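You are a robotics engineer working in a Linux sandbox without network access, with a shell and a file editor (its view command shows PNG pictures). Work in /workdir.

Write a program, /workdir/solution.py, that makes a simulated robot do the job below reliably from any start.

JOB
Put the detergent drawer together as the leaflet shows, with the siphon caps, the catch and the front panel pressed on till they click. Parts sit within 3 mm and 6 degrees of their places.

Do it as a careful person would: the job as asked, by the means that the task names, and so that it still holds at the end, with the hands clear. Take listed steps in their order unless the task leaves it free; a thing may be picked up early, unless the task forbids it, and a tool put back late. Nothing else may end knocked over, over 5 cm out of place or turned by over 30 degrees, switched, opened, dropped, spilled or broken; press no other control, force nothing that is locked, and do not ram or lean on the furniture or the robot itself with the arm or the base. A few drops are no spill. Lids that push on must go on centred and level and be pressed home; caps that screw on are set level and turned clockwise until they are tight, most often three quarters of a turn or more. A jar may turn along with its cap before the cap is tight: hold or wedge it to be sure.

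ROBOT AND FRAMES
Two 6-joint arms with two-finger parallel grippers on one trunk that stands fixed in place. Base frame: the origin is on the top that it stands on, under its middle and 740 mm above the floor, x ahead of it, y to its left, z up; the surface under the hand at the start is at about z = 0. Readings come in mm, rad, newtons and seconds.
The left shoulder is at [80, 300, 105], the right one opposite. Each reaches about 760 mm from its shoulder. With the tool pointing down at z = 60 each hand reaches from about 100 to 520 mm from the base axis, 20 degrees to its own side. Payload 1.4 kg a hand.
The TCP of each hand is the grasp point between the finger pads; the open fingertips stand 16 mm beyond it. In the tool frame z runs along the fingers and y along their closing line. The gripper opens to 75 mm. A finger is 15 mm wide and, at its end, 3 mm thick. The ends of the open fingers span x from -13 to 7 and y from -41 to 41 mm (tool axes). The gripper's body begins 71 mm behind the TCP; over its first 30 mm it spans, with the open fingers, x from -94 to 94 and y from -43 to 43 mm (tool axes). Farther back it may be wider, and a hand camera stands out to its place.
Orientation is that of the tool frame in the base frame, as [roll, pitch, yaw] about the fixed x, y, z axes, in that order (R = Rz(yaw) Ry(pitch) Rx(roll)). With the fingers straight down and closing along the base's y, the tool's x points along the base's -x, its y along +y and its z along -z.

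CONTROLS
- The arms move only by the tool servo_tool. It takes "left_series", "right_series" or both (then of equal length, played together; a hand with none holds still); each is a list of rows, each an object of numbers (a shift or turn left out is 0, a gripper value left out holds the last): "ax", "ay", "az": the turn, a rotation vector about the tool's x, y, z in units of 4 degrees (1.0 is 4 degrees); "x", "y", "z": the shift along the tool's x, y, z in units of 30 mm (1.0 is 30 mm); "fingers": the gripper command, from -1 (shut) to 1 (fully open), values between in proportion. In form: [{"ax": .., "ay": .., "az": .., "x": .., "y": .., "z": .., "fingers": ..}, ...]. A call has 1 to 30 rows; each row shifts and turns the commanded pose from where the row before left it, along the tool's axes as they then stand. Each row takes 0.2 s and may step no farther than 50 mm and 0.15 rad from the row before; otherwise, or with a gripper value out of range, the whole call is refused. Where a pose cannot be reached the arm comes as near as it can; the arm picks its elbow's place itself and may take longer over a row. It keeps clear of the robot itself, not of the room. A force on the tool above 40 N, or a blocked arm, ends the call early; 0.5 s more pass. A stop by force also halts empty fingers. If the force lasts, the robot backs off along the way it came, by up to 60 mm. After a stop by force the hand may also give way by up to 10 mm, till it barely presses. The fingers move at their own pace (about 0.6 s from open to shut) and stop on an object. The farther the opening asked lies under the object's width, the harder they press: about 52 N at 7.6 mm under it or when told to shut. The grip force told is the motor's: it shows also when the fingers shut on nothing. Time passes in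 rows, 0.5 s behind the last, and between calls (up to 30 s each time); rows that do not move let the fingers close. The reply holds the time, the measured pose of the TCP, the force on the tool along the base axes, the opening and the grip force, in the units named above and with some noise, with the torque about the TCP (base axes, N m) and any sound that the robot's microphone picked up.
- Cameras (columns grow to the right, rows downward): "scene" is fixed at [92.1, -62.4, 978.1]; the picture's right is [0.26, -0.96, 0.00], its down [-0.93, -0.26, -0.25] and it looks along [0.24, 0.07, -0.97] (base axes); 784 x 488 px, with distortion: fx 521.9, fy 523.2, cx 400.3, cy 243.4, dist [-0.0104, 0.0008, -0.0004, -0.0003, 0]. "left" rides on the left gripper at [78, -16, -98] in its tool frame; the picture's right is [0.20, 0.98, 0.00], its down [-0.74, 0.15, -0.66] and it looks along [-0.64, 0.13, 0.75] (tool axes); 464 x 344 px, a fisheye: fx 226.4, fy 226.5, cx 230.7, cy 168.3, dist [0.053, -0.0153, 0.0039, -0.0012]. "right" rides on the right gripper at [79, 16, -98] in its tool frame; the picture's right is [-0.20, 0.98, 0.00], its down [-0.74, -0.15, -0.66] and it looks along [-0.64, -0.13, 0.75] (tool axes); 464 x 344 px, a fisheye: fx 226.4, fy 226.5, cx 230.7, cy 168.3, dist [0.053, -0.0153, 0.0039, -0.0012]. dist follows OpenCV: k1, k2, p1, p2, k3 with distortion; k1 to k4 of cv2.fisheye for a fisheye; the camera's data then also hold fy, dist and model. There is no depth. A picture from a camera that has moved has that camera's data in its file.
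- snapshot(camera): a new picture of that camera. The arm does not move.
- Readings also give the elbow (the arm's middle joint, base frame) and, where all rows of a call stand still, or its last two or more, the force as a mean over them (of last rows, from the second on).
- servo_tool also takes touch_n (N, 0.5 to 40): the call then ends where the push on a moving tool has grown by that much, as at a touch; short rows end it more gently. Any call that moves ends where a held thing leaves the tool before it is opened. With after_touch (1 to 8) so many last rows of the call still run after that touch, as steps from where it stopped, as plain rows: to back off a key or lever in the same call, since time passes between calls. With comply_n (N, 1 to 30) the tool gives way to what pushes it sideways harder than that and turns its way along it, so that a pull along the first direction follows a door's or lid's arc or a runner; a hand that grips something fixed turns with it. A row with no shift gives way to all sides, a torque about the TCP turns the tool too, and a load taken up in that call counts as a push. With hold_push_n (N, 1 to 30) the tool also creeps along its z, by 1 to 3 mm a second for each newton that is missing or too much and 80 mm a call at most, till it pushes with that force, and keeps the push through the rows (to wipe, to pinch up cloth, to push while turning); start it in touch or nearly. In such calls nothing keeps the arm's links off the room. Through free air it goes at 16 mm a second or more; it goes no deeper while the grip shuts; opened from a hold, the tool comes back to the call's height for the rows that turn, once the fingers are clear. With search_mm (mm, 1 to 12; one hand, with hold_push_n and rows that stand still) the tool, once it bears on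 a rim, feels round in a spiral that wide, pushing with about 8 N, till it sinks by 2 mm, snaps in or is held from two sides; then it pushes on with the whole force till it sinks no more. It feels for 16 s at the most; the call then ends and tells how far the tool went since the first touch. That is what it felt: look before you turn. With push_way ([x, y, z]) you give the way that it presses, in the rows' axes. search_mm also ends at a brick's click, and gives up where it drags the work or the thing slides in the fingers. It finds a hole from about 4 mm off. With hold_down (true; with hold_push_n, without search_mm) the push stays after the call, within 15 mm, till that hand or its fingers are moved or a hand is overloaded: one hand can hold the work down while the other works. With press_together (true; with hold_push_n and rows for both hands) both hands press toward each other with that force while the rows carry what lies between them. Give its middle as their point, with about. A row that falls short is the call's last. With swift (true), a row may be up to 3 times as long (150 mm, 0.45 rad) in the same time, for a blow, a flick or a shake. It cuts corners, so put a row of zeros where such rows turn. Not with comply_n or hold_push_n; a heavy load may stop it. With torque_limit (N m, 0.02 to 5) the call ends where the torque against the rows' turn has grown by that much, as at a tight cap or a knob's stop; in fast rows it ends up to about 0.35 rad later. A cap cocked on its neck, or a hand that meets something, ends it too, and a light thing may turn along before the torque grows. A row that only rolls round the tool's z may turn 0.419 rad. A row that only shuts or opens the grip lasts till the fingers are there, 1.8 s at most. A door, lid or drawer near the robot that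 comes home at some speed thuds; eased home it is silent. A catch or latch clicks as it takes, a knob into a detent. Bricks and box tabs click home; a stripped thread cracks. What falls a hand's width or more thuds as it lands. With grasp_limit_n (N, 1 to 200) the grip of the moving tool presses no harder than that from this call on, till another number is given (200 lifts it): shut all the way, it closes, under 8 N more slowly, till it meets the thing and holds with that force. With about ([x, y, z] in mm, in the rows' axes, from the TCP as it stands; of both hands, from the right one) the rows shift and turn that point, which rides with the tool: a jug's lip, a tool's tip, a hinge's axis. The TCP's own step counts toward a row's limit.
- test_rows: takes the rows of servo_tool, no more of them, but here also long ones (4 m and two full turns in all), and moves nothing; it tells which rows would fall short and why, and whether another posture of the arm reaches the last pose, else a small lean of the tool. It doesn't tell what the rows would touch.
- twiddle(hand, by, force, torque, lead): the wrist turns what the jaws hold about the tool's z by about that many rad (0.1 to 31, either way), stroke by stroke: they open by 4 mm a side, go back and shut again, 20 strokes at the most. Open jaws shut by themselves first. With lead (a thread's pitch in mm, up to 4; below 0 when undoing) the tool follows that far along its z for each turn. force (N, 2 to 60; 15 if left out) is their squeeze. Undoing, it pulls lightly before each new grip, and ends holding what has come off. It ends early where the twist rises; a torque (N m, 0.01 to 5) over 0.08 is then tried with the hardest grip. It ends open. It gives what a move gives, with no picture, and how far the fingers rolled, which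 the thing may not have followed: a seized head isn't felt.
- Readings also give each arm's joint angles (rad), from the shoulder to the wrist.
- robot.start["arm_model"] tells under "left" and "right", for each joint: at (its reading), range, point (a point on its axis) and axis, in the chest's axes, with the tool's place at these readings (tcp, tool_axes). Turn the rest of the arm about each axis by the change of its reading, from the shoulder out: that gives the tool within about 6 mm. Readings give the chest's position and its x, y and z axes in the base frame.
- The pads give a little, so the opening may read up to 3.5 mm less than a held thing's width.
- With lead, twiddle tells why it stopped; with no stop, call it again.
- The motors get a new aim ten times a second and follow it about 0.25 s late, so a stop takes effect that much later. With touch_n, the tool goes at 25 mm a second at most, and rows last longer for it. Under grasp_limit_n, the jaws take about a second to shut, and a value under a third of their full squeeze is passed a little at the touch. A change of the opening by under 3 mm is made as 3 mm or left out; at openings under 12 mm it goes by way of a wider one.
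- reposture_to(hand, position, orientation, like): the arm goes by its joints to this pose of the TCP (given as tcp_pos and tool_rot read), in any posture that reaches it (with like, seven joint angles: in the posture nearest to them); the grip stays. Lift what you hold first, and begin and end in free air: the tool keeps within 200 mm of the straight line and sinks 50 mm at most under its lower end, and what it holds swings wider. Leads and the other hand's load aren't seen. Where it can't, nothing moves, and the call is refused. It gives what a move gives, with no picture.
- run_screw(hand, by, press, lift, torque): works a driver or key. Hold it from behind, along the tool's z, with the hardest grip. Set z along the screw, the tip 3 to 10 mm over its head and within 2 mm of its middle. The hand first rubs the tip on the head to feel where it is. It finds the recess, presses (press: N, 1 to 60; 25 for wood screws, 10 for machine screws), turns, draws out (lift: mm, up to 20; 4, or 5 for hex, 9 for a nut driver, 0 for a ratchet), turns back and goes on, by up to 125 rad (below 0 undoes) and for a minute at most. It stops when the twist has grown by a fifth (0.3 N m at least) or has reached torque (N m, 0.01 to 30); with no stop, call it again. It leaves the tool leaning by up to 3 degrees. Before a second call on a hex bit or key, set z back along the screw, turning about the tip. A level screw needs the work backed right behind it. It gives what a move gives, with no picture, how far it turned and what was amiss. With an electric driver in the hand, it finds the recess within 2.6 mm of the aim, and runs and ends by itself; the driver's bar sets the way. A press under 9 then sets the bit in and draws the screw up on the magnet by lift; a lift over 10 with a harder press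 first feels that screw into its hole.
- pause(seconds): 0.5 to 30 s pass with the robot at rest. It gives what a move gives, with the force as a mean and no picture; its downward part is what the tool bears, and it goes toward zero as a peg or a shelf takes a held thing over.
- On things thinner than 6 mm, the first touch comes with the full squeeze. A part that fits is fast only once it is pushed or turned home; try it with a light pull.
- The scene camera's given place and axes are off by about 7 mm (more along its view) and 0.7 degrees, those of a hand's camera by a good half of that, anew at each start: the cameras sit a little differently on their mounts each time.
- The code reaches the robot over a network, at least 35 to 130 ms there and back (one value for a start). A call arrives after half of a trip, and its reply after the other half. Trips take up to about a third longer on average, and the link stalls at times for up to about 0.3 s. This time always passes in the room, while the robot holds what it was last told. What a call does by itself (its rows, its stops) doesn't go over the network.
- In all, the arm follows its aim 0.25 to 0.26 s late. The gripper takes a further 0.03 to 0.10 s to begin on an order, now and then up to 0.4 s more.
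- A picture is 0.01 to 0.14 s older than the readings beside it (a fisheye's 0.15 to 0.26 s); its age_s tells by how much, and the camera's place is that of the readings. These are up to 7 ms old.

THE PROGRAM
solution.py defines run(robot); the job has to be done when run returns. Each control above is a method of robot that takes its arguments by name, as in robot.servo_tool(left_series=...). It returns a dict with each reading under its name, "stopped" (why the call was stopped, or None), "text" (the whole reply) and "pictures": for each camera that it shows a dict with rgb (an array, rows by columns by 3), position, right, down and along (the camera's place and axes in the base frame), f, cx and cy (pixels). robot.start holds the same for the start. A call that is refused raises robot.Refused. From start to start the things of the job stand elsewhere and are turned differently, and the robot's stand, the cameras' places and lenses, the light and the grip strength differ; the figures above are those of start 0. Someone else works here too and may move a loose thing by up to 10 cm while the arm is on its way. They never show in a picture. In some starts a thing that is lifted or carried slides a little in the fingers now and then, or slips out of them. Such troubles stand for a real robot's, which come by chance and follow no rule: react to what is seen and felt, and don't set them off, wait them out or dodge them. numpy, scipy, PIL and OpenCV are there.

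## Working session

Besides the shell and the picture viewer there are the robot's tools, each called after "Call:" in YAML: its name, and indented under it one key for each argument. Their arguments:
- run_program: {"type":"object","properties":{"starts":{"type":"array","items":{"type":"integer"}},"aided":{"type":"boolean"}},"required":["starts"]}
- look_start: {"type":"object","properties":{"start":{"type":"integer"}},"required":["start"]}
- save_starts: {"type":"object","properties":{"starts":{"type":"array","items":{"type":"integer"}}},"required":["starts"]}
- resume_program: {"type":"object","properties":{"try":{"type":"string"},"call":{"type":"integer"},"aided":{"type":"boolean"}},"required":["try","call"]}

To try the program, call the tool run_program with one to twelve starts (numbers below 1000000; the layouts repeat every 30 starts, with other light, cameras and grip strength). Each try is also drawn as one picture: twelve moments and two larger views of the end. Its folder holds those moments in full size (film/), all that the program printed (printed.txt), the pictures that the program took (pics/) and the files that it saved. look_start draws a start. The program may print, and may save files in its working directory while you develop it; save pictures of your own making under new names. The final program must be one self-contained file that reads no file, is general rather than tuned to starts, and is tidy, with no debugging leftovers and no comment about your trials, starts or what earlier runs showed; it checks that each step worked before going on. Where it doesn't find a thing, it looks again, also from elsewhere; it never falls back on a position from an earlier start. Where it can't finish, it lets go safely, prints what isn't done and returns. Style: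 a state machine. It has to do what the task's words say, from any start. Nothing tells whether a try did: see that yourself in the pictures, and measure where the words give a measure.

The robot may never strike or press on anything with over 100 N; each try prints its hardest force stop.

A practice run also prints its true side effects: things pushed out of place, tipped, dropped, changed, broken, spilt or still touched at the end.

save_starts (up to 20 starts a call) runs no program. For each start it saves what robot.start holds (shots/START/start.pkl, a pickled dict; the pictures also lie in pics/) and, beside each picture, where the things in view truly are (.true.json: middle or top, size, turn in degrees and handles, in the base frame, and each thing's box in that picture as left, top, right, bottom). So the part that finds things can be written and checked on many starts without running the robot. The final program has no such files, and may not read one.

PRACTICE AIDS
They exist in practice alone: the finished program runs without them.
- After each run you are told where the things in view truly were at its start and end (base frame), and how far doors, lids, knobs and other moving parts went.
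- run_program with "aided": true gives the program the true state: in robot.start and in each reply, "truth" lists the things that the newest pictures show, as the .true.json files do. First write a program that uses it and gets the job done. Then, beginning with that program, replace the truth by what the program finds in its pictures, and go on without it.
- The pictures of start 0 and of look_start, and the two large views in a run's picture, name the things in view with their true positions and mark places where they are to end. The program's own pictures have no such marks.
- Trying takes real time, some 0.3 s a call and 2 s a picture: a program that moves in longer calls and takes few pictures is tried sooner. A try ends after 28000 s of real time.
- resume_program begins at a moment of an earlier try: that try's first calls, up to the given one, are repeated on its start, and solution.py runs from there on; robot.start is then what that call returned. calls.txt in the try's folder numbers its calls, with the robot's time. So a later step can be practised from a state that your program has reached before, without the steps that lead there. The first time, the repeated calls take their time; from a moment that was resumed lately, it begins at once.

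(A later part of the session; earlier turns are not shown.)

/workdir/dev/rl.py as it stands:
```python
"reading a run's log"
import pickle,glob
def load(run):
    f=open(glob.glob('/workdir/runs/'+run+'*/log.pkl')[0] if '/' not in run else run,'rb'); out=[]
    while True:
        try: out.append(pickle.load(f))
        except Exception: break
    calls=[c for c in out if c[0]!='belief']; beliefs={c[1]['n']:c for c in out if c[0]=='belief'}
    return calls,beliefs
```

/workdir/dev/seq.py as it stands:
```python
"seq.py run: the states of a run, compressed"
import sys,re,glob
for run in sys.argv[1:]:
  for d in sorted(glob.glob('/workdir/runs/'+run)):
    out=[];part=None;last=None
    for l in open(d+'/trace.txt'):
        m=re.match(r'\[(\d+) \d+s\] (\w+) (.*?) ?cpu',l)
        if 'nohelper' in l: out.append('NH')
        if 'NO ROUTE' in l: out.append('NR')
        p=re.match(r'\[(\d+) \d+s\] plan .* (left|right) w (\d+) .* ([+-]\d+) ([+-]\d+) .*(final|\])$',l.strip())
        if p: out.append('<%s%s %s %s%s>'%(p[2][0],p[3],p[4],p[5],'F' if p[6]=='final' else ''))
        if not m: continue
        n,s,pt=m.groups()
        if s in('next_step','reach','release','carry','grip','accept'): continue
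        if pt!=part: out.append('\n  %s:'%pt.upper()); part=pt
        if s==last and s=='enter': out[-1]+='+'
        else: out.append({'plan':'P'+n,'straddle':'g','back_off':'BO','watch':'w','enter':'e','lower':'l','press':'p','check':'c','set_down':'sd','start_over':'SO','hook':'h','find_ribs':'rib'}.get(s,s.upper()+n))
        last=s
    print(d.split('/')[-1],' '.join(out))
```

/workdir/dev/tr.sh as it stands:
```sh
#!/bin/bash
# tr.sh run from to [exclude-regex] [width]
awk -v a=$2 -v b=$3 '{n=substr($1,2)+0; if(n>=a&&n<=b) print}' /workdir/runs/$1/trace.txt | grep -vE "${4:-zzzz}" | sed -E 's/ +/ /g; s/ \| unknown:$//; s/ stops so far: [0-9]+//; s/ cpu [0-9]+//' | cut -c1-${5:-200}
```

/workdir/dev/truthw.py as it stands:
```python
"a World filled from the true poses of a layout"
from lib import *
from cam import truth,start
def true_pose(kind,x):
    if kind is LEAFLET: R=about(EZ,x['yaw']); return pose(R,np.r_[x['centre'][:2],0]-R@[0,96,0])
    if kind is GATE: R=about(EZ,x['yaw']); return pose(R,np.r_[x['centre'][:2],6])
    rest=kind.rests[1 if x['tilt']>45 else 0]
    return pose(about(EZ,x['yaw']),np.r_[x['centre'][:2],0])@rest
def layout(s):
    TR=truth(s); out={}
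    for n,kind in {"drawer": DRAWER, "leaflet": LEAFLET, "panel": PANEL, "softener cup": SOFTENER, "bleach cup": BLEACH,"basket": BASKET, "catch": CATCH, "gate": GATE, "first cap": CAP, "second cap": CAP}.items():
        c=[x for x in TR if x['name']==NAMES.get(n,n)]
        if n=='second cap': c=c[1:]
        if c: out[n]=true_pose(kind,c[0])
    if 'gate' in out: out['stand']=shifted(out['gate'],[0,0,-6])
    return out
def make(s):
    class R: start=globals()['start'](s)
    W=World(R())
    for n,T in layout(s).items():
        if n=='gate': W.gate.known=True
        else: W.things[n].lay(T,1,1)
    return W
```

```bash
cd /workdir; python3 dev/seq.py '019_*' | cut -c1-2500
```

```text
019_start144 
  : SURVEY0 SEARCH12 
  PANEL: P12 <l11 +45 -45> g BO P19 SEARCH19 P21 <l11 +45 -45> g sd P44 <l20 -15 -15F> g w h l p c 
  CATCH: P89 rib P92 <r30 +30 +30F> g w e l p c 
  GATE: P131 <r12 -30 -30F> g w e l c 
  BASKET: P171 <l50 +15 +15F> g w e l c 
  BLEACH CUP: P203 <l60 -15 -15F> g w e l c 
  SOFTENER CUP: P238 <r50 -15 -15F> g w e l c 
  FIRST CAP: P272 <r16 +29 -60> g sd P297 <r16 +30 +30F> g w e l p c 
  SECOND CAP: P333 <r16 +15 +15F> g w e l p c FINISH374
019_start145 
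  : SURVEY0 SEARCH12 
  PANEL: P12 <l11 +45 -45> g sd P35 <l20 -15 -15F> g w h l p c 
  CATCH: P76 rib P79 <r30 +0 +0> g sd P102 rib P104 <r30 +30 -60F> g w e l p
019_start146 
  : SURVEY0 SEARCH12 
  PANEL: P12 <l11 +15 +15> g sd P33 <l11 +45 -45> g BO P40 <l11 +45 -45> g sd P64 <l20 -15 -15F> g w h l p c 
  CATCH: P100 rib P102 <r20 -15 -15F> g w e l p c PUSH135 c 
  GATE: P148 <r12 -30 -30F> g w e l c 
  BASKET: P180 <l50 +15 +15F> g w e l c 
  BLEACH CUP: P218 <l50 -15 -15F> g w e l c 
  SOFTENER CUP: P257 <r50 +0 +0F> g w e l c 
  FIRST CAP: P284 <r16 -41 +45> g sd P307 <r16 +15 +15F> g w e+ l p c 
  SECOND CAP: P357 <r16 -41 +45> g sd P380 <r16 +15 +15F> g w e l p c FINISH413
019_start147 
  : SURVEY0 SEARCH12 
  PANEL: P12 <l11 +15 +15> g sd P32 <l11 +45 -45> g sd P59 <l20 -15 -15F> g w h l p c 
  CATCH: P100 rib P105 <r30 +0 +0> g sd P126 rib P130 <r30 -45 +45F> g w e l p c 
  GATE: P168 <r36 -34 -30F> g w e l c 
  BASKET: P204 <l50 -15 -15F> P207 <l50 -15 -15F> g w e l c 
  BLEACH CUP: P236 <l60 -15 -15F> g w e l c 
  SOFTENER CUP: P274 <r50 -15 -15F> g w e l c 
  FIRST CAP: P301 <r18 -4 -4> g sd P324 <r16 -41 +45> g sd P348 <r16 +30 +30F> g w e l p c 
  SECOND CAP: P390 <r16 +30 +30F> g w e l p c FINISH429
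019_start148 
  : SURVEY0 SEARCH12 
  PANEL: P12 <l11 +15 +15> g sd P37 <l11 +45 -45> g sd P61 <l20 +0 +0F> g w h l p c 
  CATCH: P101 rib P103 <l20 -30 -30F> g w e l p c 
  GATE: P134 <r12 -45 -45F> g w e l c 
  BASKET: P170 <l46 +0 +0F> g w e l c 
  BLEACH CUP: P200 <l50 -30 -30F> g w e l c 
  SOFTENER CUP: P245 <r3 -15 -15F> g w e l c 
  FIRST CAP: P276 <r18 +16 +16> g sd P300 <r16 -41 +45> g sd P326 <l16 +30 +30F> g w e l p c 
  SECOND CAP: P359 <l16 +15 +15F> g w e++++ l p c FINISH422
019_start149 
  : SURVEY0 SEARCH12 
  PANEL: P14 <l11 +15 +15> g BO P22 <l11 +15 +15> g sd P44 <r11 +45 -45> g sd P68 <r20 -15 -15F> g w h l p c 
  CATCH: P106 rib P108 <r30 +15 +15F> g w e l p c 
  GATE: P148 <r12 -30 -30F> g w e l c 
  BASKET: P179 <l50 -15 -15F> g w e l c 
  BLEACH CUP: P209 <l60 -30 -30F> g w e l c 
  SOFTENER CUP: P239 <r3 +0 +0F> g w e l c 
  FIRST CAP: P272 <r16 +30 +30F> g w e l p c 
  SECOND CAP: P301 <r16 +15 +15F> g w e l p c FINISH336
019_start150 
  : SURVEY0 SEARCH12 
  PANEL: P12 <l11 +45 -45> g RECOVER15 INSPECT16 P19 <l11 +15 +15> g sd P41 <l11 +45 -45> g BO P48 <l11 +45 -45> g sd P71 <l20 -15 -15F> g w h l p c 
  CATCH: P110 rib P112 <r20 -15 -15F> g w e l p c 
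  GATE: P143 <r12 -30 -30F> g w e l c 
  BASKET: P179 <l50 +0 +0F> g w e+ l c 
  BLEACH CUP: P218 <l60 -30 -30F> g w e l c 
  SOFTENER CUP: P258 <r50 -15 -15F> g w e l c 
  FIRST CAP: P290 <l16 -26 +60> g RECOVER302 SO LOSE302 SEARCH303 P305 INSPECT305 P307 INSPECT307 P309 INSPECT309 P311 INSPECT311 P313 INSPECT313 P315 INSPECT315 P317 INSPECT317 P319 INSPECT319 P321 INSPECT321 P323 INSPECT323 P325 INSPECT325 P327 INSPECT327 P329 INSPECT329 P331 GIVE_UP331 
  SECOND CAP: P331 <r16 +15 +15F> g w e l p c FINISH369
019_start151 
  : SURVEY0 SEARCH12 
  PANEL: P12 <l11 +15 +15> g sd P32 <l11 +45 -45> g sd P53 <l20 +0 +0F> g w h l p c 
  CATCH: P93 rib P95 <r20 -15 -15F> g w e l p c 
  GATE: P138 <r12 -30 -30F> g w e l c 
  BASKET: P177 <l46 -30 -30F> INSPECT180 P182 <l46 -15 -15F> INSPECT184 P186 <l46 -15 -15F> g w e l c 
  BLEACH CUP: P214 <l50 -15 -15F> g w e l c 
  SOFTENER CUP: P250 <r50 +0 +0F> g w e l c 
  FIRST CAP: P280 <r16 -29 +60> g sd P305 <r16 +15 +15F> g w e l p c 
  SECOND CAP: P343 <r16 -16 -4> g sd P366 <r16 -41 +45> g sd P394 <r16 +15 +15F> g w e l p c FINISH427
019_start152 
  : SURVEY0 SEARCH12 
  PANEL: P12 <l11 +15 +15> g sd P35 <l11 +45 -45> g sd P58 <l20 +0 +0F> g w h l p c 
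  CATCH: P95 rib P100 <l30 -45 +45> g sd P121 rib P123 <l30 +30 +30F> g w e l p c 
  GATE: P163 <r12 -45 -45F> g w e l c 
  BASKET: P201 <l50 +0 +0F> g w e l c 
  BLEACH CUP: P228 <l60 +0 +0F> g w e l c 
  SOFTENER CUP: P260 <l3 -15 -15F> g w e l c 
  FIRST CAP: P293 <l16 -41 +45> g sd P316 <l16 +15 +15F> g w e l p c 
  SECOND CAP: P347 <l16 -41 +45> g sd P370 <l16 +15 +15F> INSPECT372 P374 <l16 +15 +15F> g w e l p c FINISH410
019_start153 
  : SURVEY0 SEARCH12 
  PANEL: P12 <l11 +15 +15> g sd P34 <l11 +45 -45> g sd P55 <l20 -15 -15F> g w h SO w h l p c 
  CATCH: P120 rib P122 <r20 -30 -30F> g w e l p c 
  GATE: P161 <r12 +30 +30F> g w e l c 
  BASKET: P191 <l46 -15 -15F> P194 <l46 -30 -30F> P196 <l46 -45 -45> g sd P223 <l50 +15 +15F> g w e l c 
  BLEACH CUP: P261 <l60 -15 -15F> g w e l c 
  SOFTENER CUP: P293 <r50 -15 -15F> g w e l c 
  FIRST CAP: P331 <r16 -41 +45> g sd P354 <r16 +30 +30F> g w e l p c 
  SECOND CAP: P395 <l16 -26 +60> g sd P420 <r16 +15 +15F> g w e l p c FINISH461
019_start154 
  : SURVEY0 SEARCH12 
  PANEL: P12 <l11 +15 +15> g sd P34 <l11 +45 -45> g sd P58 <l20 +0 +0F> g w h l p c 
  CATCH: P97 rib P99 <r30 -30 -30> g sd P121 rib P123 <l30 -45 +45> g sd P144 rib P146 <l30 +30 +30F> g w e l p c 
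  GATE: P189 <r12 -30 -30F> g w e l c 
  BASKET: P222 <l46 +30 +30F> g w e+ l c 
  BLEACH CUP: P263 <l50 -15 -15F> g w e l c 
  SOFTENER CUP: P297 <r50 +15 +15F> g w e l c 
  FIRST CAP: P327 <r16 +30 +30F> g w e l p c 
  SECOND CAP: P371 <l16 -29 +60> INSPECT374 P376 <l16 -29 +60> g sd P400 <l16 +15 +15F> INSPECT402 P404 <l16 +15 +15F> g w e l p c FINISH437
019_start155 
  : SURVEY0 SEARCH12 
  PANEL: P12 <l11 +15 +15> g sd P32 <l11 +45 -45> g sd P56 <l20 +0 +0F> g w h l p c 
  CATCH: P93 rib P96 <l20 +0 +0F> g w e+ l p c 
  GATE: P137 <r12 -30 -30F> g w e l c 
  BASKET: P169 <l50 +0 +0F> g w e l c 
  BLEACH CUP: P204 <l60 +0 +0F> g w e l c 
  SOFTENER CUP: P233 <r50 +15 +15F> g w e l c 
  FIRST CAP: P265 <l16 +15 +14F> g w e l p c 
  SECOND CAP: P307 <l16 +15 +14F> g w e l p c FINISH347
```

```bash
cd /workdir; cat dev/t.sh; dev/t.sh 019_start150 285 335 zzz 220 | head -150
```

```text
#!/bin/bash
# t.sh run from to [exclude]: short trace
dev/tr.sh $1 $2 $3 "${4:-look|truth}" 400 | sed -E 's/ sd \[[^]]*\]//; s/ lead \[[^]]*\]//; s/ inhand $//; s/^\[([0-9]+) [0-9]+s\]/\1/; s/servo //; s/ rows / /; s/; the commanded.*//; s/, the hardest at.*//; s/, / /g; s/\[ /[/g' | cut -c1-${5:-170}
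285 r 3 [231.4 -11.6 71.4] F [0.7 -2.4 -1.3] w 49.0 51.5 
286 look right drawer:0.84/28%/x2 softener:0.76/75%/x5
286 vs truth drawer(5 -2 -1 t0/0 y-73/-73) softener(5 -2 -0 t0/0 y107/107)
287 r 2 [231.4 -11.4 71.3] F [-0.2 -3.0 -1.4] w 64.0 0.0 
288 r 8 [232.2 -10.4 111.4] F [0.4 -0.5 -3.4] w 64.0 0.0 
289 look right drawer:0.82/44%/x1 softener:0.91/83%/x0
289 vs truth drawer(5 -2 -1 t0/0 y-73/-73) softener(5 -3 -0 t1/0 y107/107)
289 check softener cup
290 look left drawer:0.84/50%/x1 softener:0.85/67%/x2
290 vs truth drawer(6 -2 -1 t0/0 y-73/-73) softener(6 -3 -0 t1/0 y107/107)
290 checked softener cup taps 0 [0.19 0.03 0.34 0.26 0.23 -0.08] accept
290 accept softener cup
290 next_step softener cup
290 plan first cap
290 plan first cap left w 16 pad [0. 0. 64.] -26 +60 [353. -173. 14.] [380. -160. 0.]
290 reach first cap
291 r 19 [272.0 -442.7 389.8] F [1.0 1.1 -3.9] w 0.0 40.3 
292 l 13 [323.7 -148.7 104.1] F [-4.9 8.5 -3.4] w 74.9 0.0 
293 look left second:0.76/100%/x7 first:0.81/100%/x2 stand:0.83/86%/x1 leaflet:0.94/39%/x4
293 vs truth first(6 -2 -0 t86/86 y34/-56) second(7 -3 -1 t0/0 y-3/-108)
293 straddle first cap
294 l 6 [333.3 -143.5 62.4] F [5.0 -9.3 2.2] w 36.0 0.0 
295 l 8 [333.1 -144.3 58.6] F [0.3 -0.8 2.0] w 36.0 0.0 
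296 look left first:0.70/100%/x6
296 vs truth first(6 -2 -0 t86/86 y34/-56)
296 off 3.55 [3.11 -1.1 32.55] [0.19 0.12 0.3 ]
297 l 9 [330.4 -144.3 55.7] F [2.2 -0.8 3.2] w 36.0 0.1 
298 look left first:0.71/100%/x2
298 vs truth first(6 -2 -0 t86/86 y34/-56)
298 off 1.50 [0.61 -1.26 29.22] [0.15 -0.03 0.04]
299 l 7 [329.6 -143.8 26.5] F [1.3 -1.1 3.4] w 36.0 0.1 
299 glide short by [0.5 0.6 -0.3]
299 sink to 0.3 got 0.6
300 look left first cap:MISS(0.46)
300 vs truth first(6 -2 -0 t86/86 y34/-56)
300 off 0.80 [-0.46 -0.57 0.57] [-0.11 -0.15 0.15]
300 grip first cap
301 l 2 [329.8 -144.1 26.4] F [-0.3 1.1 4.4] w 14.7 35.4 
302 l 13 [330.4 -145.8 122.4] F [-1.2 2.5 -0.7] w 8.0 0.0 stopped in row 13 (left hand): the held thing left the tool
302 recover first cap
302 start_over first cap
302 lose first cap
303 l 5 [330.4 -145.7 127.0] F [-5.8 10.4 -4.7] w 8.0 0.1 
303 search first cap
304 l 27 [271.4 444.0 392.0] F [2.3 -1.7 4.4] w 0.0 39.9 
305 look scene drawer:0.82/71%/x3 panel:0.62/69%/x1 softener:0.97/59%/x0 bleach:0.89/73%/x0 stand:0.85/97%/x2 basket:0.95/60%/x0 gate:0.70/61%/x2 second:0.65/84%/x2 leaflet:0.96/82%/x1 catch:0.90/66%/x1 first:0.70/76%/x1
305 vs truth drawer(5 -2 -1 t0/0 y-73/-73) panel(5 -2 -0 t0/0 y-73/-73) softener(5 -3 -1 t0/0 y107/107) bleach(6 -1 -1 t0/0 y-73/-73) basket(5 -2 -1 t0/0 y-73/-73) catch(6 -1 -1 t0/0 y107/-73) gate(6 -1 -2 t0/0 y107/-74)
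305 plan first cap
305 inspect first cap
306 r 17 [269.0 -212.3 123.9] F [0.1 0.1 2.3] w 0.0 39.6 
307 look right second:0.67/96%/x5 stand:0.84/100%/x3 first:0.74/97%/x3
307 vs truth first(7 -2 -0 t86/86 y38/39) second(7 -2 -1 t0/0 y-3/-107)
307 plan first cap
307 inspect first cap
308 r 9 [319.6 -226.5 107.2] F [-1.2 -1.9 1.2] w 0.0 39.9 
309 look right stand:0.78/100%/x1 second:0.70/93%/x1 first:0.70/92%/x4
309 vs truth first(7 -2 -0 t86/86 y37/39) second(6 -2 -1 t0/0 y-3/-107)
309 plan first cap
309 inspect first cap
310 r 9 [298.7 -218.5 131.0] F [2.9 3.1 3.8] w 0.0 40.7 
311 look right second:0.69/96%/x1 first:0.71/98%/x2 stand:0.82/90%/x2 leaflet:0.99/21%/x2
311 vs truth first(6 -2 -0 t86/86 y37/39) second(6 -2 -1 t0/0 y-3/-107)
311 plan first cap
311 inspect first cap
312 r 8 [306.2 -231.0 107.5] F [-3.8 2.1 -3.7] w 0.0 40.2 
313 look right second:0.64/95%/x4 stand:0.80/73%/x2 first:0.74/93%/x6
313 vs truth first(6 -3 -0 t86/86 y38/39) second(6 -2 -1 t0/0 y-3/-107)
313 plan first cap
313 inspect first cap
314 r 8 [310.6 -207.9 116.6] F [-5.0 -1.5 -3.8] w 0.0 40.3 
315 look right second:0.71/95%/x1 stand:0.88/68%/x3 first:0.75/93%/x4 leaflet:0.99/26%/x1
315 vs truth first(6 -3 -0 t86/86 y38/39) second(6 -2 -1 t0/0 y-3/-107)
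315 plan first cap
315 inspect first cap
316 r 8 [286.6 -233.6 119.2] F [4.7 -0.8 1.9] w 0.0 40.3 
317 look right second:0.71/95%/x0 stand:0.83/100%/x1 first:0.75/95%/x2
317 vs truth first(6 -3 -0 t86/86 y37/39) second(6 -2 -1 t0/0 y-3/-107)
317 plan first cap
317 inspect first cap
318 r 8 [275.8 -249.9 105.1] F [0.5 0.3 1.4] w 0.0 39.8 
319 look right stand:0.77/99%/x3 second:0.62/94%/x5 first:0.73/92%/x7
319 vs truth first(6 -3 -0 t86/86 y37/39) second(6 -2 -1 t0/0 y-3/-107)
319 plan first cap
319 inspect first cap
320 r 10 [307.8 -212.9 107.0] F [-5.7 -0.2 -2.5] w 0.0 40.0 
321 look right second:0.68/94%/x1 stand:0.82/49%/x2 first:0.78/91%/x3
321 vs truth first(6 -3 -0 t86/86 y37/39) second(6 -2 -1 t0/0 y-3/-107)
321 plan first cap
321 inspect first cap
322 r 10 [309.0 -233.7 134.4] F [3.7 -0.8 3.3] w 0.0 40.1 
323 look right second:0.68/94%/x0 stand:0.82/95%/x2 first:0.77/95%/x2
323 vs truth first(6 -3 -0 t86/86 y37/39) second(6 -2 -1 t0/0 y-3/-107)
323 plan first cap
323 inspect first cap
324 r 8 [281.3 -240.8 135.4] F [0.2 -2.1 -4.0] w 0.0 40.2 
325 look right stand:0.81/100%/x0 second:0.68/94%/x1 first:0.79/91%/x2
325 vs truth first(6 -3 -0 t86/86 y37/39) second(6 -2 -1 t0/0 y-3/-107)
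325 plan first cap
325 inspect first cap
326 r 10 [305.7 -233.9 120.1] F [1.3 0.9 3.3] w 0.0 39.9 
327 look right second:0.64/80%/x3 stand:0.82/77%/x1 first:0.76/83%/x3 leaflet:0.94/27%/x2
327 vs truth first(6 -3 -0 t86/86 y37/39) second(6 -2 -1 t0/0 y-3/-107)
327 plan first cap
327 inspect first cap
328 r 10 [274.4 -235.5 101.6] F [-4.3 -1.3 -2.5] w 0.0 40.6 
329 look right stand:0.72/100%/x2 second:0.63/94%/x2 first:0.72/93%/x7
329 vs truth first(6 -3 -0 t86/86 y37/39) second(6 -2 -1 t0/0 y-3/-107)
329 plan first cap
329 inspect first cap
330 r 10 [296.9 -217.2 124.0] F [-4.1 -2.0 -3.6] w 0.0 40.0 
331 look right second:0.67/95%/x0 stand:0.82/90%/x1 first:0.71/98%/x1
331 vs truth first(6 -3 -0 t86/86 y37/39) second(6 -2 -1 t0/0 y-3/-107)
331 plan first cap
331 give_up first cap
331 next_step first cap
331 plan second cap
331 plan second cap right w 16 pad [0. 0. 62.] +15 +15 [247. -216. 33.] final
331 reach second cap
332 r 10 [244.1 -217.8 104.6] F [4.2 0.3 2.5] w 74.9 0.0 
333 look right second:0.68/95%/x1 stand:0.74/86%/x2 first:0.76/95%/x2
333 vs truth first(6 -3 -0 t86/86 y37/39) second(6 -2 -1 t0/0 y-3/-107)
333 straddle second cap
334 r 4 [243.9 -216.8 96.2] F [0.9 -0.3 2.5] w 35.7 0.0 
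335 r 8 [243.0 -216.9 88.8] F [0.3 -2.3 3.2] w 35.7 0.1 
```

```bash
cd /workdir; cat dev/fake.py; cat dev/rw.py; cat dev/ov.py; python3 dev/ov.py 019_start150 307 313
```

```text
"kinematic stand-in with perfect sight, to test the logic on whole layouts"
from truthw import *
import re
class Fake:
    class Refused(Exception): pass
    def __init__(s,n):
        s.start=start(n); s.r=dict(s.start); s.rows=s.calls=s.pics=0
        s.T={h:pose(Rotation.from_euler('xyz',s.r[h+'_tool_rot']).as_matrix(),s.r[h+'_tcp_pos']) for h in HANDS}; s.q={h:inverse(h,s.T[h]) for h in HANDS}
    def put(s,h):
        T=forward(h,s.q[h]); s.r[h+'_tcp_pos']=T[:3,3].tolist(); s.r[h+'_tool_rot']=Rotation.from_matrix(T[:3,:3]).as_euler('xyz').tolist()
    def servo_tool(s,**k):
        s.r=dict(s.r,stopped=None,text='heard: snap' if s.state=='press' else ''); s.calls+=1
        for h in HANDS:
            for r in k.get(h+'_series',[]):
                v=np.array([r.get(a,0) for a in('x','y','z','ax','ay','az')])*np.r_[[30]*3,[4*DEG]*3]; assert np.linalg.norm(v[:3])<50 and np.linalg.norm(v[3:])<.15
                s.T[h]=s.T[h]@nudge(v); s.rows+=1; a=inverse(h,s.T[h]); assert leeway(a)>-.01,a
                s.q[h]=np.clip(s.q[h],a+SAG-PLAY,a+SAG+PLAY)
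                if 'fingers' in r:
                    w=(r['fingers']+1)*37.6; J=s.job
                    s.r[h+'_gripper_width']=max(w,J.take.width-1) if s.state=='grip' and J.arm.hand==h else w
            s.put(h)
        return s.r
def look(W,arm=None,only=None):
    W.looks+=1; W.robot.pics+=1; W.camera=arm.camera if arm else W.overhead
    for t in W.known():
        if isinstance(t.parent,Thing): W.belief.cov[t.rows,t.rows]*=0.1
    for t in W.known(): t.look=W.looks
World.look=look
import builtins
def ribbing(view,T):
    ribbing.n=getattr(ribbing,'n',-1)+1; return 2.0*(ribbing.n%4==0)
Job.find_ribs.__globals__['ribbing']=ribbing
def simulate(n,verbose=False):
    f=Fake(n); J=Job(f); f.job=J; W=J.world; L=layout(n)
    if 'leaflet' not in L: L['leaflet']=pose(about(EZ,-90),[560,-300,0])
    for name,T in L.items():
        if name=='gate': W.gate.known=True
        else: W.things[name].lay(T,1,1)
    state=J.survey; out=[]; t=time.time()
    for i in range(400):
        if not state: break
        f.state=state.__name__
        if verbose: print(f.state,J.part and J.part.name,f.rows)
        if f.state in('inspect','search','recover','give_up','put_away','start_over','lose','lower_here','push') and J.part: out.append(f.state+':'+J.part.name)
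        try: state=state()
        except Halted as e: out.append('HALT %s %s %s'%(f.state,J.part and J.part.name,e)); break
        if f.state=='reach' and state.__name__=='plan': out.append('noway:'+J.part.name)
        if f.state in('grip','straddle') and state.__name__ in('plan','back_off'): out.append('nogrip:'+J.part.name)
        if f.state=='watch' and not J.helper: out.append('nohelper:'+J.part.name)
    print(n,'rows',f.rows,'calls',f.calls,'pics',f.pics,'sim %.0f'%(f.rows*.2+f.calls*.6),'cpu %.0f'%(time.time()-t),*out,flush=True)
if __name__=='__main__':
    for n in eval(sys.argv[1]): simulate(n,len(sys.argv)>2)
"a World restored from a run's belief dump before picture n"
from lib import *
from rl import load
def restore(C,B,n,W=None):
    class R:
        start=C[0][2]
        def snapshot(s,camera): return C[s.n][2]
    if W is None: W=World(R())
    W.robot.n=n; _,k,d=B[n]; c=d['cov']; W.belief.cov=c.copy() if len(c)==STATES else np.insert(np.insert(c,[48]*6,0,0),[48]*6,0,1); W.overhead.pose=d['overhead']; W.looks=d['looks']
    for a,(q,e,w,t,c) in zip(W.arms,d['arms']): a.q,a.errors,a.width,a.tool.pose,a.camera.pose=q,e.copy(),w,t,c
    par={**W.things,**{a.hand:a.tool for a in W.arms}}
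    for name,(v,p) in d['things'].items(): vars(W.things[name]).update({k:x for k,x in v.items() if k!='rows'}); W.things[name].parent=par.get(p)
    if 'guise' in d: W.guise.pose,W.guise.parent=d['guise'][0],par.get(d['guise'][1])
    else:
        for t in W.things.values():
            if t.held(): W.guise.put(t,np.eye(4),misjudgement(t.kind.shape,t.within(t.parent.parent.camera)[0]))
    arm=next((a for a in W.arms if a.hand==k['arm']),None); only=k['only'] and [W.things[x] for x in k['only']]
    return W,arm,only
def setview(W,C,n,arm):
    W.view=View(list(C[n][2]['pictures'].values())[0]); W.camera=arm.camera if arm else W.overhead
"ov.py run n n n ...: overlays side by side"
import sys,glob,cv2,numpy as np
d=glob.glob('/workdir/runs/'+sys.argv[1])[0]; ims=[cv2.imread('%s/ov/%04d.jpg'%(d,int(n))) for n in sys.argv[2:]]
ims=[cv2.resize(i,(928,688)) if i.shape[1]!=928 else i for i in ims]
n=2 if len(ims)<5 else 3
while len(ims)%n: ims.append(ims[0]*0)
im=np.vstack([np.hstack(ims[i:i+n]) for i in range(0,len(ims),n)])
if n==3: im=cv2.resize(im,None,fx=2/3,fy=2/3,interpolation=cv2.INTER_AREA)
cv2.imwrite('/workdir/view/a.png',im)
```

View /workdir/view/a.png

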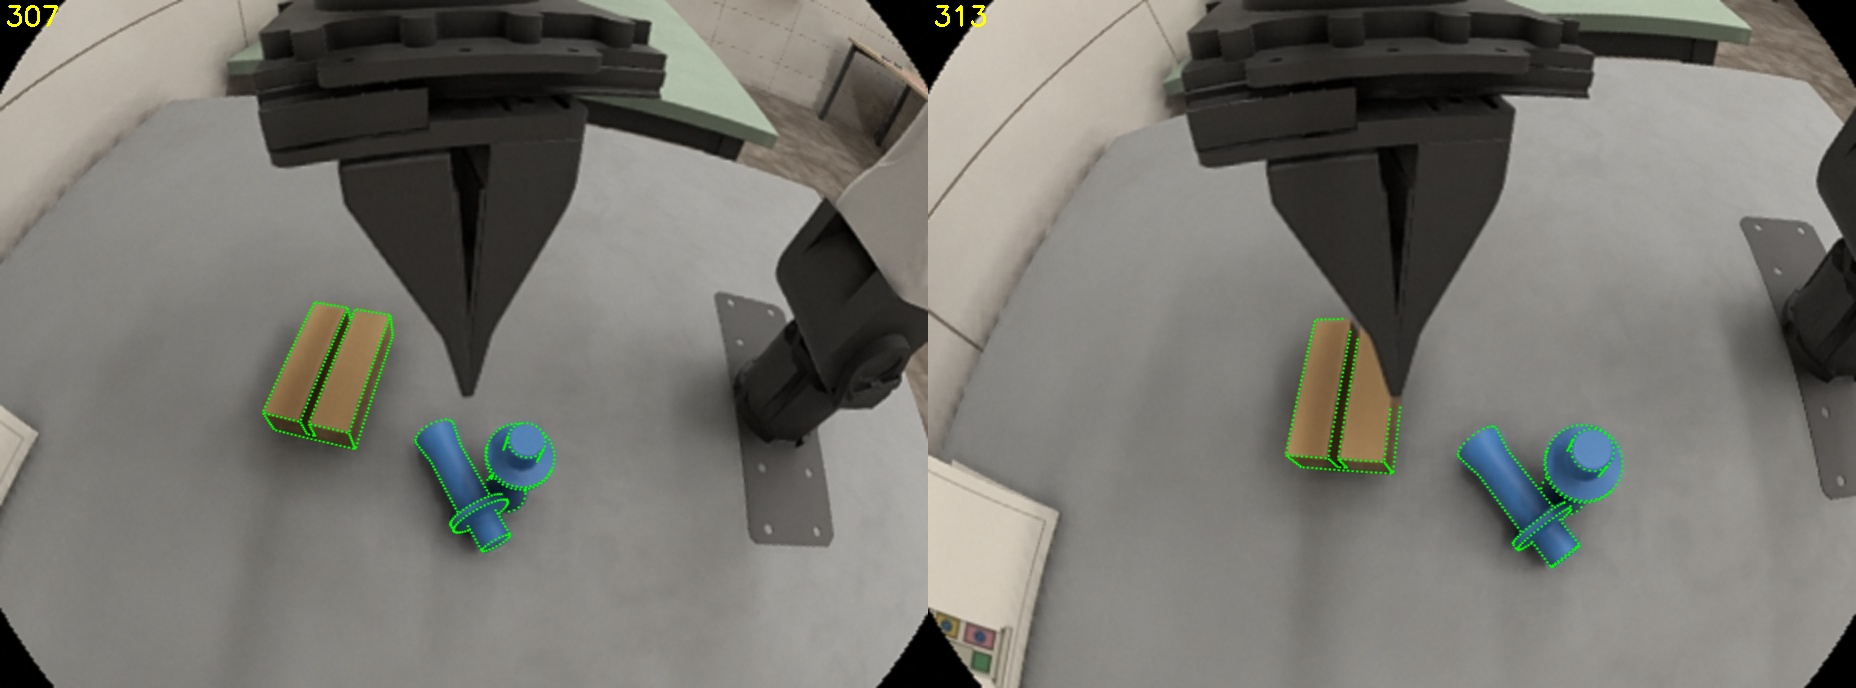

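```bash
cd /workdir; dev/t.sh 019_start145 104 136 zzz 200 | tail -60
```

```text
106 look right stand:0.75/37%/x5 second:0.86/93%/x3 first:0.80/100%/x1 catch:0.92/100%/x2
106 vs truth catch(5 10 0 t90/90 y-93/102) first(3 5 -1 t0/0 y0/-69) second(2 12 -1 t0/0 y-1/-86)
106 straddle catch
107 r 6 [463.5 -228.1 55.0] F [0.8 0.0 2.9] w 49.3 0.0 
108 r 8 [462.3 -226.1 46.2] F [-1.6 -0.7 1.7] w 49.3 0.2 
109 look right catch:0.89/100%/x5
109 vs truth catch(5 10 0 t90/90 y-28/102)
109 off 2.45 [2.06 -1.11 21.93] [-0.15 0.01 -0.4 ]
110 r 8 [461.5 -225.1 45.1] F [0.0 -0.3 2.5] w 49.3 0.2 
111 look right catch:0.93/100%/x2
111 vs truth catch(5 10 0 t90/90 y-11/102)
111 off 0.95 [0.9 0. 20.47] [0.12 -0.02 -0.25]
112 r 6 [461.1 -224.1 25.9] F [-0.4 -0.9 2.2] w 49.3 0.1 
112 glide short by [-0.3 -1. -0.8]
112 sink to 0.3 got 1.1
113 look right catch:0.88/100%/x1
113 vs truth catch(5 10 0 t90/90 y-9/102)
113 off 1.18 [0.26 1.14 1.12] [0.09 0.25 -0.06]
113 grip catch
114 r 2 [461.3 -224.1 25.6] F [2.1 -0.2 3.6] w 29.0 58.1 
115 r 13 [461.8 -223.5 119.9] F [-1.2 -0.2 -3.6] w 29.0 58.1 
115 carry catch
116 look right catch:0.92/87%/x2
116 vs truth catch(4 10 1 t89/89 y-12/172)
117 r 29 [451.7 -72.6 130.2] F [0.2 -0.2 1.6] w 29.0 58.2 
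118 look right drawer:0.85/65%/x1 panel:0.56/30%/x1 second:0.61/74%/x3 catch:0.79/86%/x3 basket:0.64/79%/x1 leaflet:0.71/59%/x37
118 vs truth drawer(-0 7 -0 t0/0 y-89/-90) panel(-1 4 -0 t0/0 y-89/-90) basket(-4 12 -0 t0/0 y-64/-66) catch(1 10 1 t1/1 y91/-91) second(2 12 -1 t0/0 y-1/-86)
118 watch catch
119 r 5 [450.1 -72.5 91.4] F [0.0 0.6 3.2] w 29.0 57.4 
120 l 23 [290.5 -85.0 142.5] F [0.6 1.1 2.1] w 0.0 44.0 
121 look left drawer:0.90/72%/x2 catch:0.84/69%/x1
121 vs truth drawer(-0 7 -0 t0/0 y-89/-90) catch(1 10 0 t1/1 y91/-90)
121 enter catch
122 r 8 [450.9 -72.2 81.5] F [0.5 -0.1 2.5] w 29.0 57.7 
123 look right drawer:0.65/62%/x2 catch:0.68/86%/x3
123 vs truth drawer(-0 7 -0 t0/0 y-89/-90) catch(1 10 0 t1/1 y91/-90)
124 look left drawer:0.91/69%/x1 catch:0.74/72%/x1
124 vs truth drawer(-0 7 -0 t0/0 y-89/-90) catch(1 10 0 t1/1 y91/-90)
124 off 1.10 [0.98 0.43 17.23] [-0.48 0.39 -0.12] inhand [-1.14 0.12 0.77 0.07 -0.83 -0.18]
125 r 9 [449.7 -73.2 77.5] F [-1.3 -0.4 2.5] w 29.0 57.0 
126 look right drawer:0.62/60%/x3 catch:0.61/86%/x1
126 vs truth drawer(-0 8 -0 t0/0 y-89/-90) catch(1 10 2 t0/1 y91/-90)
127 look left drawer:0.90/69%/x2 catch:0.72/72%/x3
127 vs truth drawer(-0 8 -0 t0/0 y-89/-90) catch(1 10 2 t1/1 y91/-90)
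127 off 0.64 [0.34 -0.49 13.51] [-0.43 0.01 -0.14] inhand [-1.07 0.15 0.68 0.11 -0.43 -0.12]
128 r 6 [449.1 -72.9 68.5] F [1.1 -1.7 2.7] w 29.0 56.8 
128 glide short by [0.3 -0.1 -0.4] vs seat [-0.08 0.35 4.38 0.08 0.26 0.09]
128 sink to 4.0 got 4.4
128 lower catch
129 r 4 [449.6 -71.4 65.6] F [0.6 -2.6 4.3] w 29.0 57.2 
129 glide short by [-0.4 -1.6 -4.5] vs seat [1.79 -0.13 1.52 -0.07 -0.36 0.36]
129 sink to -3.0 got 1.5
129 press catch
130 r 3 [449.5 -72.3 63.2] F [0.8 -2.8 11.9] w 29.0 57.4 
131 r 3 [448.8 -72.5 61.8] F [-2.1 -2.0 15.6] w 29.0 57.7 
132 r 3 [448.1 -73.7 60.0] F [-2.6 -2.2 20.0] w 29.0 57.4 heard: snap
133 r 4 [449.7 -71.7 64.3] F [-3.3 -1.8 2.5] w 29.0 57.3 
133 release catch
134 r 3 [450.7 -72.3 64.9] F [-7.0 0.4 -1.9] w 29.0 57.5 
135 plans/taps panel:2/3
```

```bash
cd /workdir; dev/t.sh 019_start153 66 120 zzz 200 | head -130
```

```text
66 l 13 [296.5 345.3 166.2] F [-4.0 0.0 -5.2] w 18.8 48.4 
66 carry panel
67 look left panel:0.72/52%/x2
67 vs truth panel(5 6 0 t2/1 y46/44)
68 l 20 [185.7 -19.2 165.2] F [-1.2 5.3 -4.0] w 18.6 47.9 
69 look left drawer:0.95/79%/x1 softener:0.90/36%/x2 second:0.64/100%/x1 panel:MISS(0.49)
69 vs truth drawer(12 4 -0 t0/0 y-70/-71) panel(14 3 7 t1/1 y-70/-71) softener(16 3 -0 t0/0 y-62/117) second(15 -0 -0 t86/86 y-2/-93)
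69 watch panel
70 l 5 [187.9 -19.5 134.4] F [2.3 -5.7 1.7] w 18.6 48.0 
71 r 17 [124.3 -154.9 160.1] F [1.7 0.6 2.4] w 0.0 41.6 
72 look right drawer:0.58/28%/x22 panel:0.74/94%/x72
72 vs truth drawer(12 4 -0 t0/0 y-70/-71) panel(7 11 3 t1/1 y-69/-72)
72 hook panel
73 l 5 [182.7 -4.5 147.0] F [0.9 -5.0 2.2] w 18.6 48.1 
73 glide short by [0.7 -1.6 -1.8] vs seat [-14.98 -4.29 71.83 -0.14 -7.57 -0.25]
74 l 8 [183.3 -4.9 139.7] F [3.5 -4.7 1.9] w 18.6 47.6 
75 look left drawer:0.90/80%/x1 panel:MISS(0.61)
75 vs truth drawer(12 4 -0 t0/0 y-70/-71) panel(7 12 1 t8/9 y-70/-72)
76 look right panel:MISS(0.26) drawer:MISS(0.31)
76 vs truth drawer(12 4 -0 t0/0 y-70/-71) panel(7 12 1 t8/9 y-70/-72)
76 off 2.74 [0.08 2.44 4.14] [0.42 0.18 0.48] inhand [9.84 -2.89 2.24 -0.81 1.33 -1.75]
77 l 8 [182.3 -6.1 134.5] F [3.3 -4.9 2.2] w 18.6 47.8 
78 look left drawer:0.92/81%/x0 panel:MISS(0.64)
78 vs truth drawer(12 4 -0 t0/0 y-70/-71) panel(7 11 2 t8/9 y-70/-73)
79 look right panel:MISS(0.30) drawer:MISS(0.26)
79 vs truth drawer(12 4 -0 t0/0 y-70/-71) panel(7 11 2 t8/9 y-70/-73)
79 off 1.23 [-0.65 0.96 -1.07] [0.32 0.08 -0.05] inhand [9.86 -2.91 2.21 -0.81 1.32 -1.75]
80 l 8 [182.2 -6.3 119.5] F [2.6 -4.0 1.9] w 18.6 47.1 
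80 glide short by [0.6 -0.3 -1.1] vs seat [-13.35 -4.35 44.11 0.08 -7.82 -0.14]
81 l 5 [184.9 -4.6 118.9] F [0.3 -4.2 1.2] w 18.6 47.8 
81 glide short by [3.6 0.1 -0.6] vs seat [-13.64 -2.16 43.54 -0.66 -8.09 -0.48]
82 l 7 [192.7 -13.0 113.1] F [-4.5 6.2 -3.9] w 18.6 48.1 
82 glide short by [1.9 -0.6 5.3] vs seat [-4.53 3.25 37.68 -0.19 -7.04 -0.32]
83 l 7 [202.0 -21.7 113.3] F [-4.0 5.9 -3.8] w 18.6 47.7 
83 glide short by [1.1 1.9 5. ] vs seat [6.5 9.19 37.94 -0.33 -7.07 2.16]
84 l 12 [211.1 -36.0 117.4] F [-5.8 6.8 -0.6] w 18.6 47.9 
84 glide short by [-0.5 4.4 -6.8] vs seat [15.32 13.05 41.57 -0.33 -1.35 3.39]
85 l 8 [211.0 -33.7 107.3] F [-1.1 -1.1 12.2] w 18.6 48.3 
85 glide short by [-0.4 2.1 -9.7] vs seat [12.73 14.14 31.54 -0.05 -0.96 2.67]
86 look left drawer:0.94/79%/x38 panel:MISS(0.67)
86 vs truth drawer(14 5 -0 t0/0 y-66/-67) panel(6 17 1 t1/13 y-68/-70)
86 start_over panel
87 l 10 [213.8 -35.4 163.8] F [-3.8 6.4 -5.6] w 18.6 47.8 
87 carry panel
88 look left drawer:0.94/81%/x2 panel:MISS(0.32)
88 vs truth drawer(13 6 -0 t0/0 y-66/-67) panel(6 17 2 t0/12 y-68/-70)
89 r 17 [278.9 -449.4 387.4] F [2.8 0.7 3.9] w 0.0 41.9 
90 l 6 [230.2 -60.0 167.8] F [-4.1 7.9 -6.5] w 18.6 48.1 
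91 look left drawer:0.97/77%/x0 softener:0.91/37%/x1 second:0.68/100%/x1 panel:MISS(0.63)
91 vs truth drawer(12 5 -0 t0/0 y-66/-67) panel(4 16 2 t1/11 y-66/-68) softener(16 3 -0 t0/0 y-62/117) second(14 -1 -0 t86/86 y-2/-93)
91 watch panel
92 l 5 [225.3 -54.9 138.5] F [4.4 -5.8 4.5] w 18.6 47.7 
93 r 21 [83.3 -160.0 187.0] F [0.8 -0.1 2.0] w 0.0 41.7 
94 look right panel:0.85/93%/x34
94 vs truth panel(15 4 -1 t8/10 y-67/-67)
94 hook panel
95 l 6 [207.8 -36.7 149.2] F [3.5 -5.6 2.9] w 18.6 47.7 
95 glide short by [-1.8 3.4 0.7] vs seat [-8.43 -3.99 69.33 -0.16 -8.37 0.23]
96 l 8 [207.8 -32.8 142.8] F [4.4 -6.6 2.1] w 18.6 47.1 
97 look left drawer:0.93/83%/x1 panel:MISS(0.68)
97 vs truth drawer(12 5 -0 t0/0 y-66/-67) panel(15 4 -2 t8/9 y-65/-66)
98 look right drawer:0.60/39%/x17 panel:0.82/93%/x3
98 vs truth drawer(13 5 -0 t0/0 y-66/-67) panel(15 5 -1 t9/9 y-64/-66)
98 off 5.37 [2.47 1.34 3.47] [-0.96 -0.66 1.76] inhand [3.14 1.45 8.7 -3.18 -9.5 -0.92]
99 l 8 [207.6 -35.5 139.2] F [3.3 -6.4 2.7] w 18.6 48.1 
100 look left drawer:0.93/85%/x0 panel:0.72/51%/x7
100 vs truth drawer(13 5 -0 t0/0 y-66/-67) panel(14 4 1 t8/8 y-66/-67)
101 look right drawer:0.60/35%/x3 panel:0.83/93%/x2
101 vs truth drawer(13 5 -0 t0/0 y-66/-67) panel(14 4 1 t8/8 y-66/-67)
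101 off 2.46 [-0.96 -1.82 0.69] [-0.14 0.37 -0.38] inhand [2.29 -0.72 7.09 -2.5 -9.71 -0.56]
102 l 8 [207.6 -34.5 138.9] F [4.2 -7.4 2.5] w 18.6 48.2 
103 look left drawer:0.93/85%/x0 panel:0.74/52%/x1
103 vs truth drawer(13 5 -0 t0/0 y-66/-67) panel(14 4 1 t8/8 y-66/-67)
104 look right drawer:0.61/36%/x2 panel:0.82/93%/x1
104 vs truth drawer(13 6 -0 t0/0 y-66/-67) panel(14 4 1 t8/8 y-66/-67)
104 off 0.71 [-0.41 -0.55 0.41] [-0.01 0.08 0. ] inhand [2.25 -0.75 7.07 -2.42 -9.72 -0.59]
105 l 8 [207.3 -34.3 120.5] F [3.6 -6.6 2.2] w 18.6 48.0 
105 glide short by [0.6 0.4 0.8] vs seat [-12.61 -4.82 42.16 -0.07 -7.96 0.02]
106 l 5 [214.0 -31.5 119.8] F [1.3 -5.1 1.0] w 18.6 48.3 
106 glide short by [-0.6 -0. 1.4] vs seat [-12.25 2.76 41.65 0.17 -8.15 -0.35]
107 l 7 [219.3 -38.6 118.1] F [-4.4 5.3 -4.8] w 18.6 47.8 
107 glide short by [1. -1.4 3.2] vs seat [-4.7 4.41 39.72 -0.16 -7.31 -0.56]
108 l 7 [225.8 -44.6 118.1] F [-6.2 6.6 -4.8] w 18.6 47.4 
108 glide short by [3.5 -1.1 3.1] vs seat [2.67 8.26 39.69 -0.22 -7. 1.36]
109 l 11 [236.0 -58.5 113.1] F [-7.0 9.2 -5.0] w 18.6 47.8 
109 glide short by [1.9 1. 1.7] vs seat [9.04 11.88 33.27 -0.37 0.43 2.85]
110 l 8 [236.6 -58.4 100.3] F [2.9 -9.1 2.1] w 18.6 47.9 
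110 glide short by [1.3 1. 1.4] vs seat [9.42 12.42 20.55 -0.42 0.3 2.96]
111 l 9 [228.1 -53.7 96.0] F [5.4 -9.2 2.2] w 18.6 47.7 
111 glide short by [-7.4 -0.2 1.6] vs seat [3.3 8.21 16.66 1.11 -0.41 0.07]
112 look left drawer:0.94/77%/x4 panel:0.70/51%/x2
112 vs truth drawer(12 5 -0 t0/0 y-66/-66) panel(12 3 2 t1/0 y-66/-67)
112 lower panel
113 l 8 [227.7 -52.8 82.2] F [4.1 -8.5 3.7] w 18.6 47.4 
113 glide short by [0.3 -0.8 -4.8] vs seat [-1.42 1.07 2.02 1.22 -0.49 -0.86]
113 sink to -3.0 got 1.8
113 press panel
114 l 3 [228.0 -53.0 80.2] F [3.0 -6.6 9.9] w 18.6 47.8 heard: snap
115 l 4 [228.1 -53.0 81.1] F [1.5 -2.8 0.7] w 18.6 47.6 
115 release panel
116 l 3 [229.1 -52.5 81.0] F [-1.9 4.0 -3.2] w 18.6 47.9 
117 look left drawer:0.92/74%/x1 panel:MISS(0.67)
117 vs truth drawer(13 6 -0 t0/0 y-66/-67) panel(14 4 1 t1/0 y-66/-68)
118 l 2 [228.8 -52.6 80.9] F [-0.2 -0.5 -0.2] w 39.5 0.1 
119 l 7 [229.9 -52.9 106.5] F [-4.8 8.2 -4.5] w 39.5 0.1 
120 look left drawer:0.95/80%/x0 panel:0.59/74%/x5
120 vs truth drawer(13 6 -0 t0/0 y-66/-67) panel(14 4 2 t1/0 y-66/-68)
120 check panel
120 checked panel taps 7 [-1.57 0.14 2.14 0.61 1.15 -0.38] click accept
120 accept panel
120 next_step panel
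120 plan catch
120 find_ribs catch
```

```bash
cd /workdir; python3 dev/ov.py 019_start153 69 72 76 98
```

```text
(no output)
```

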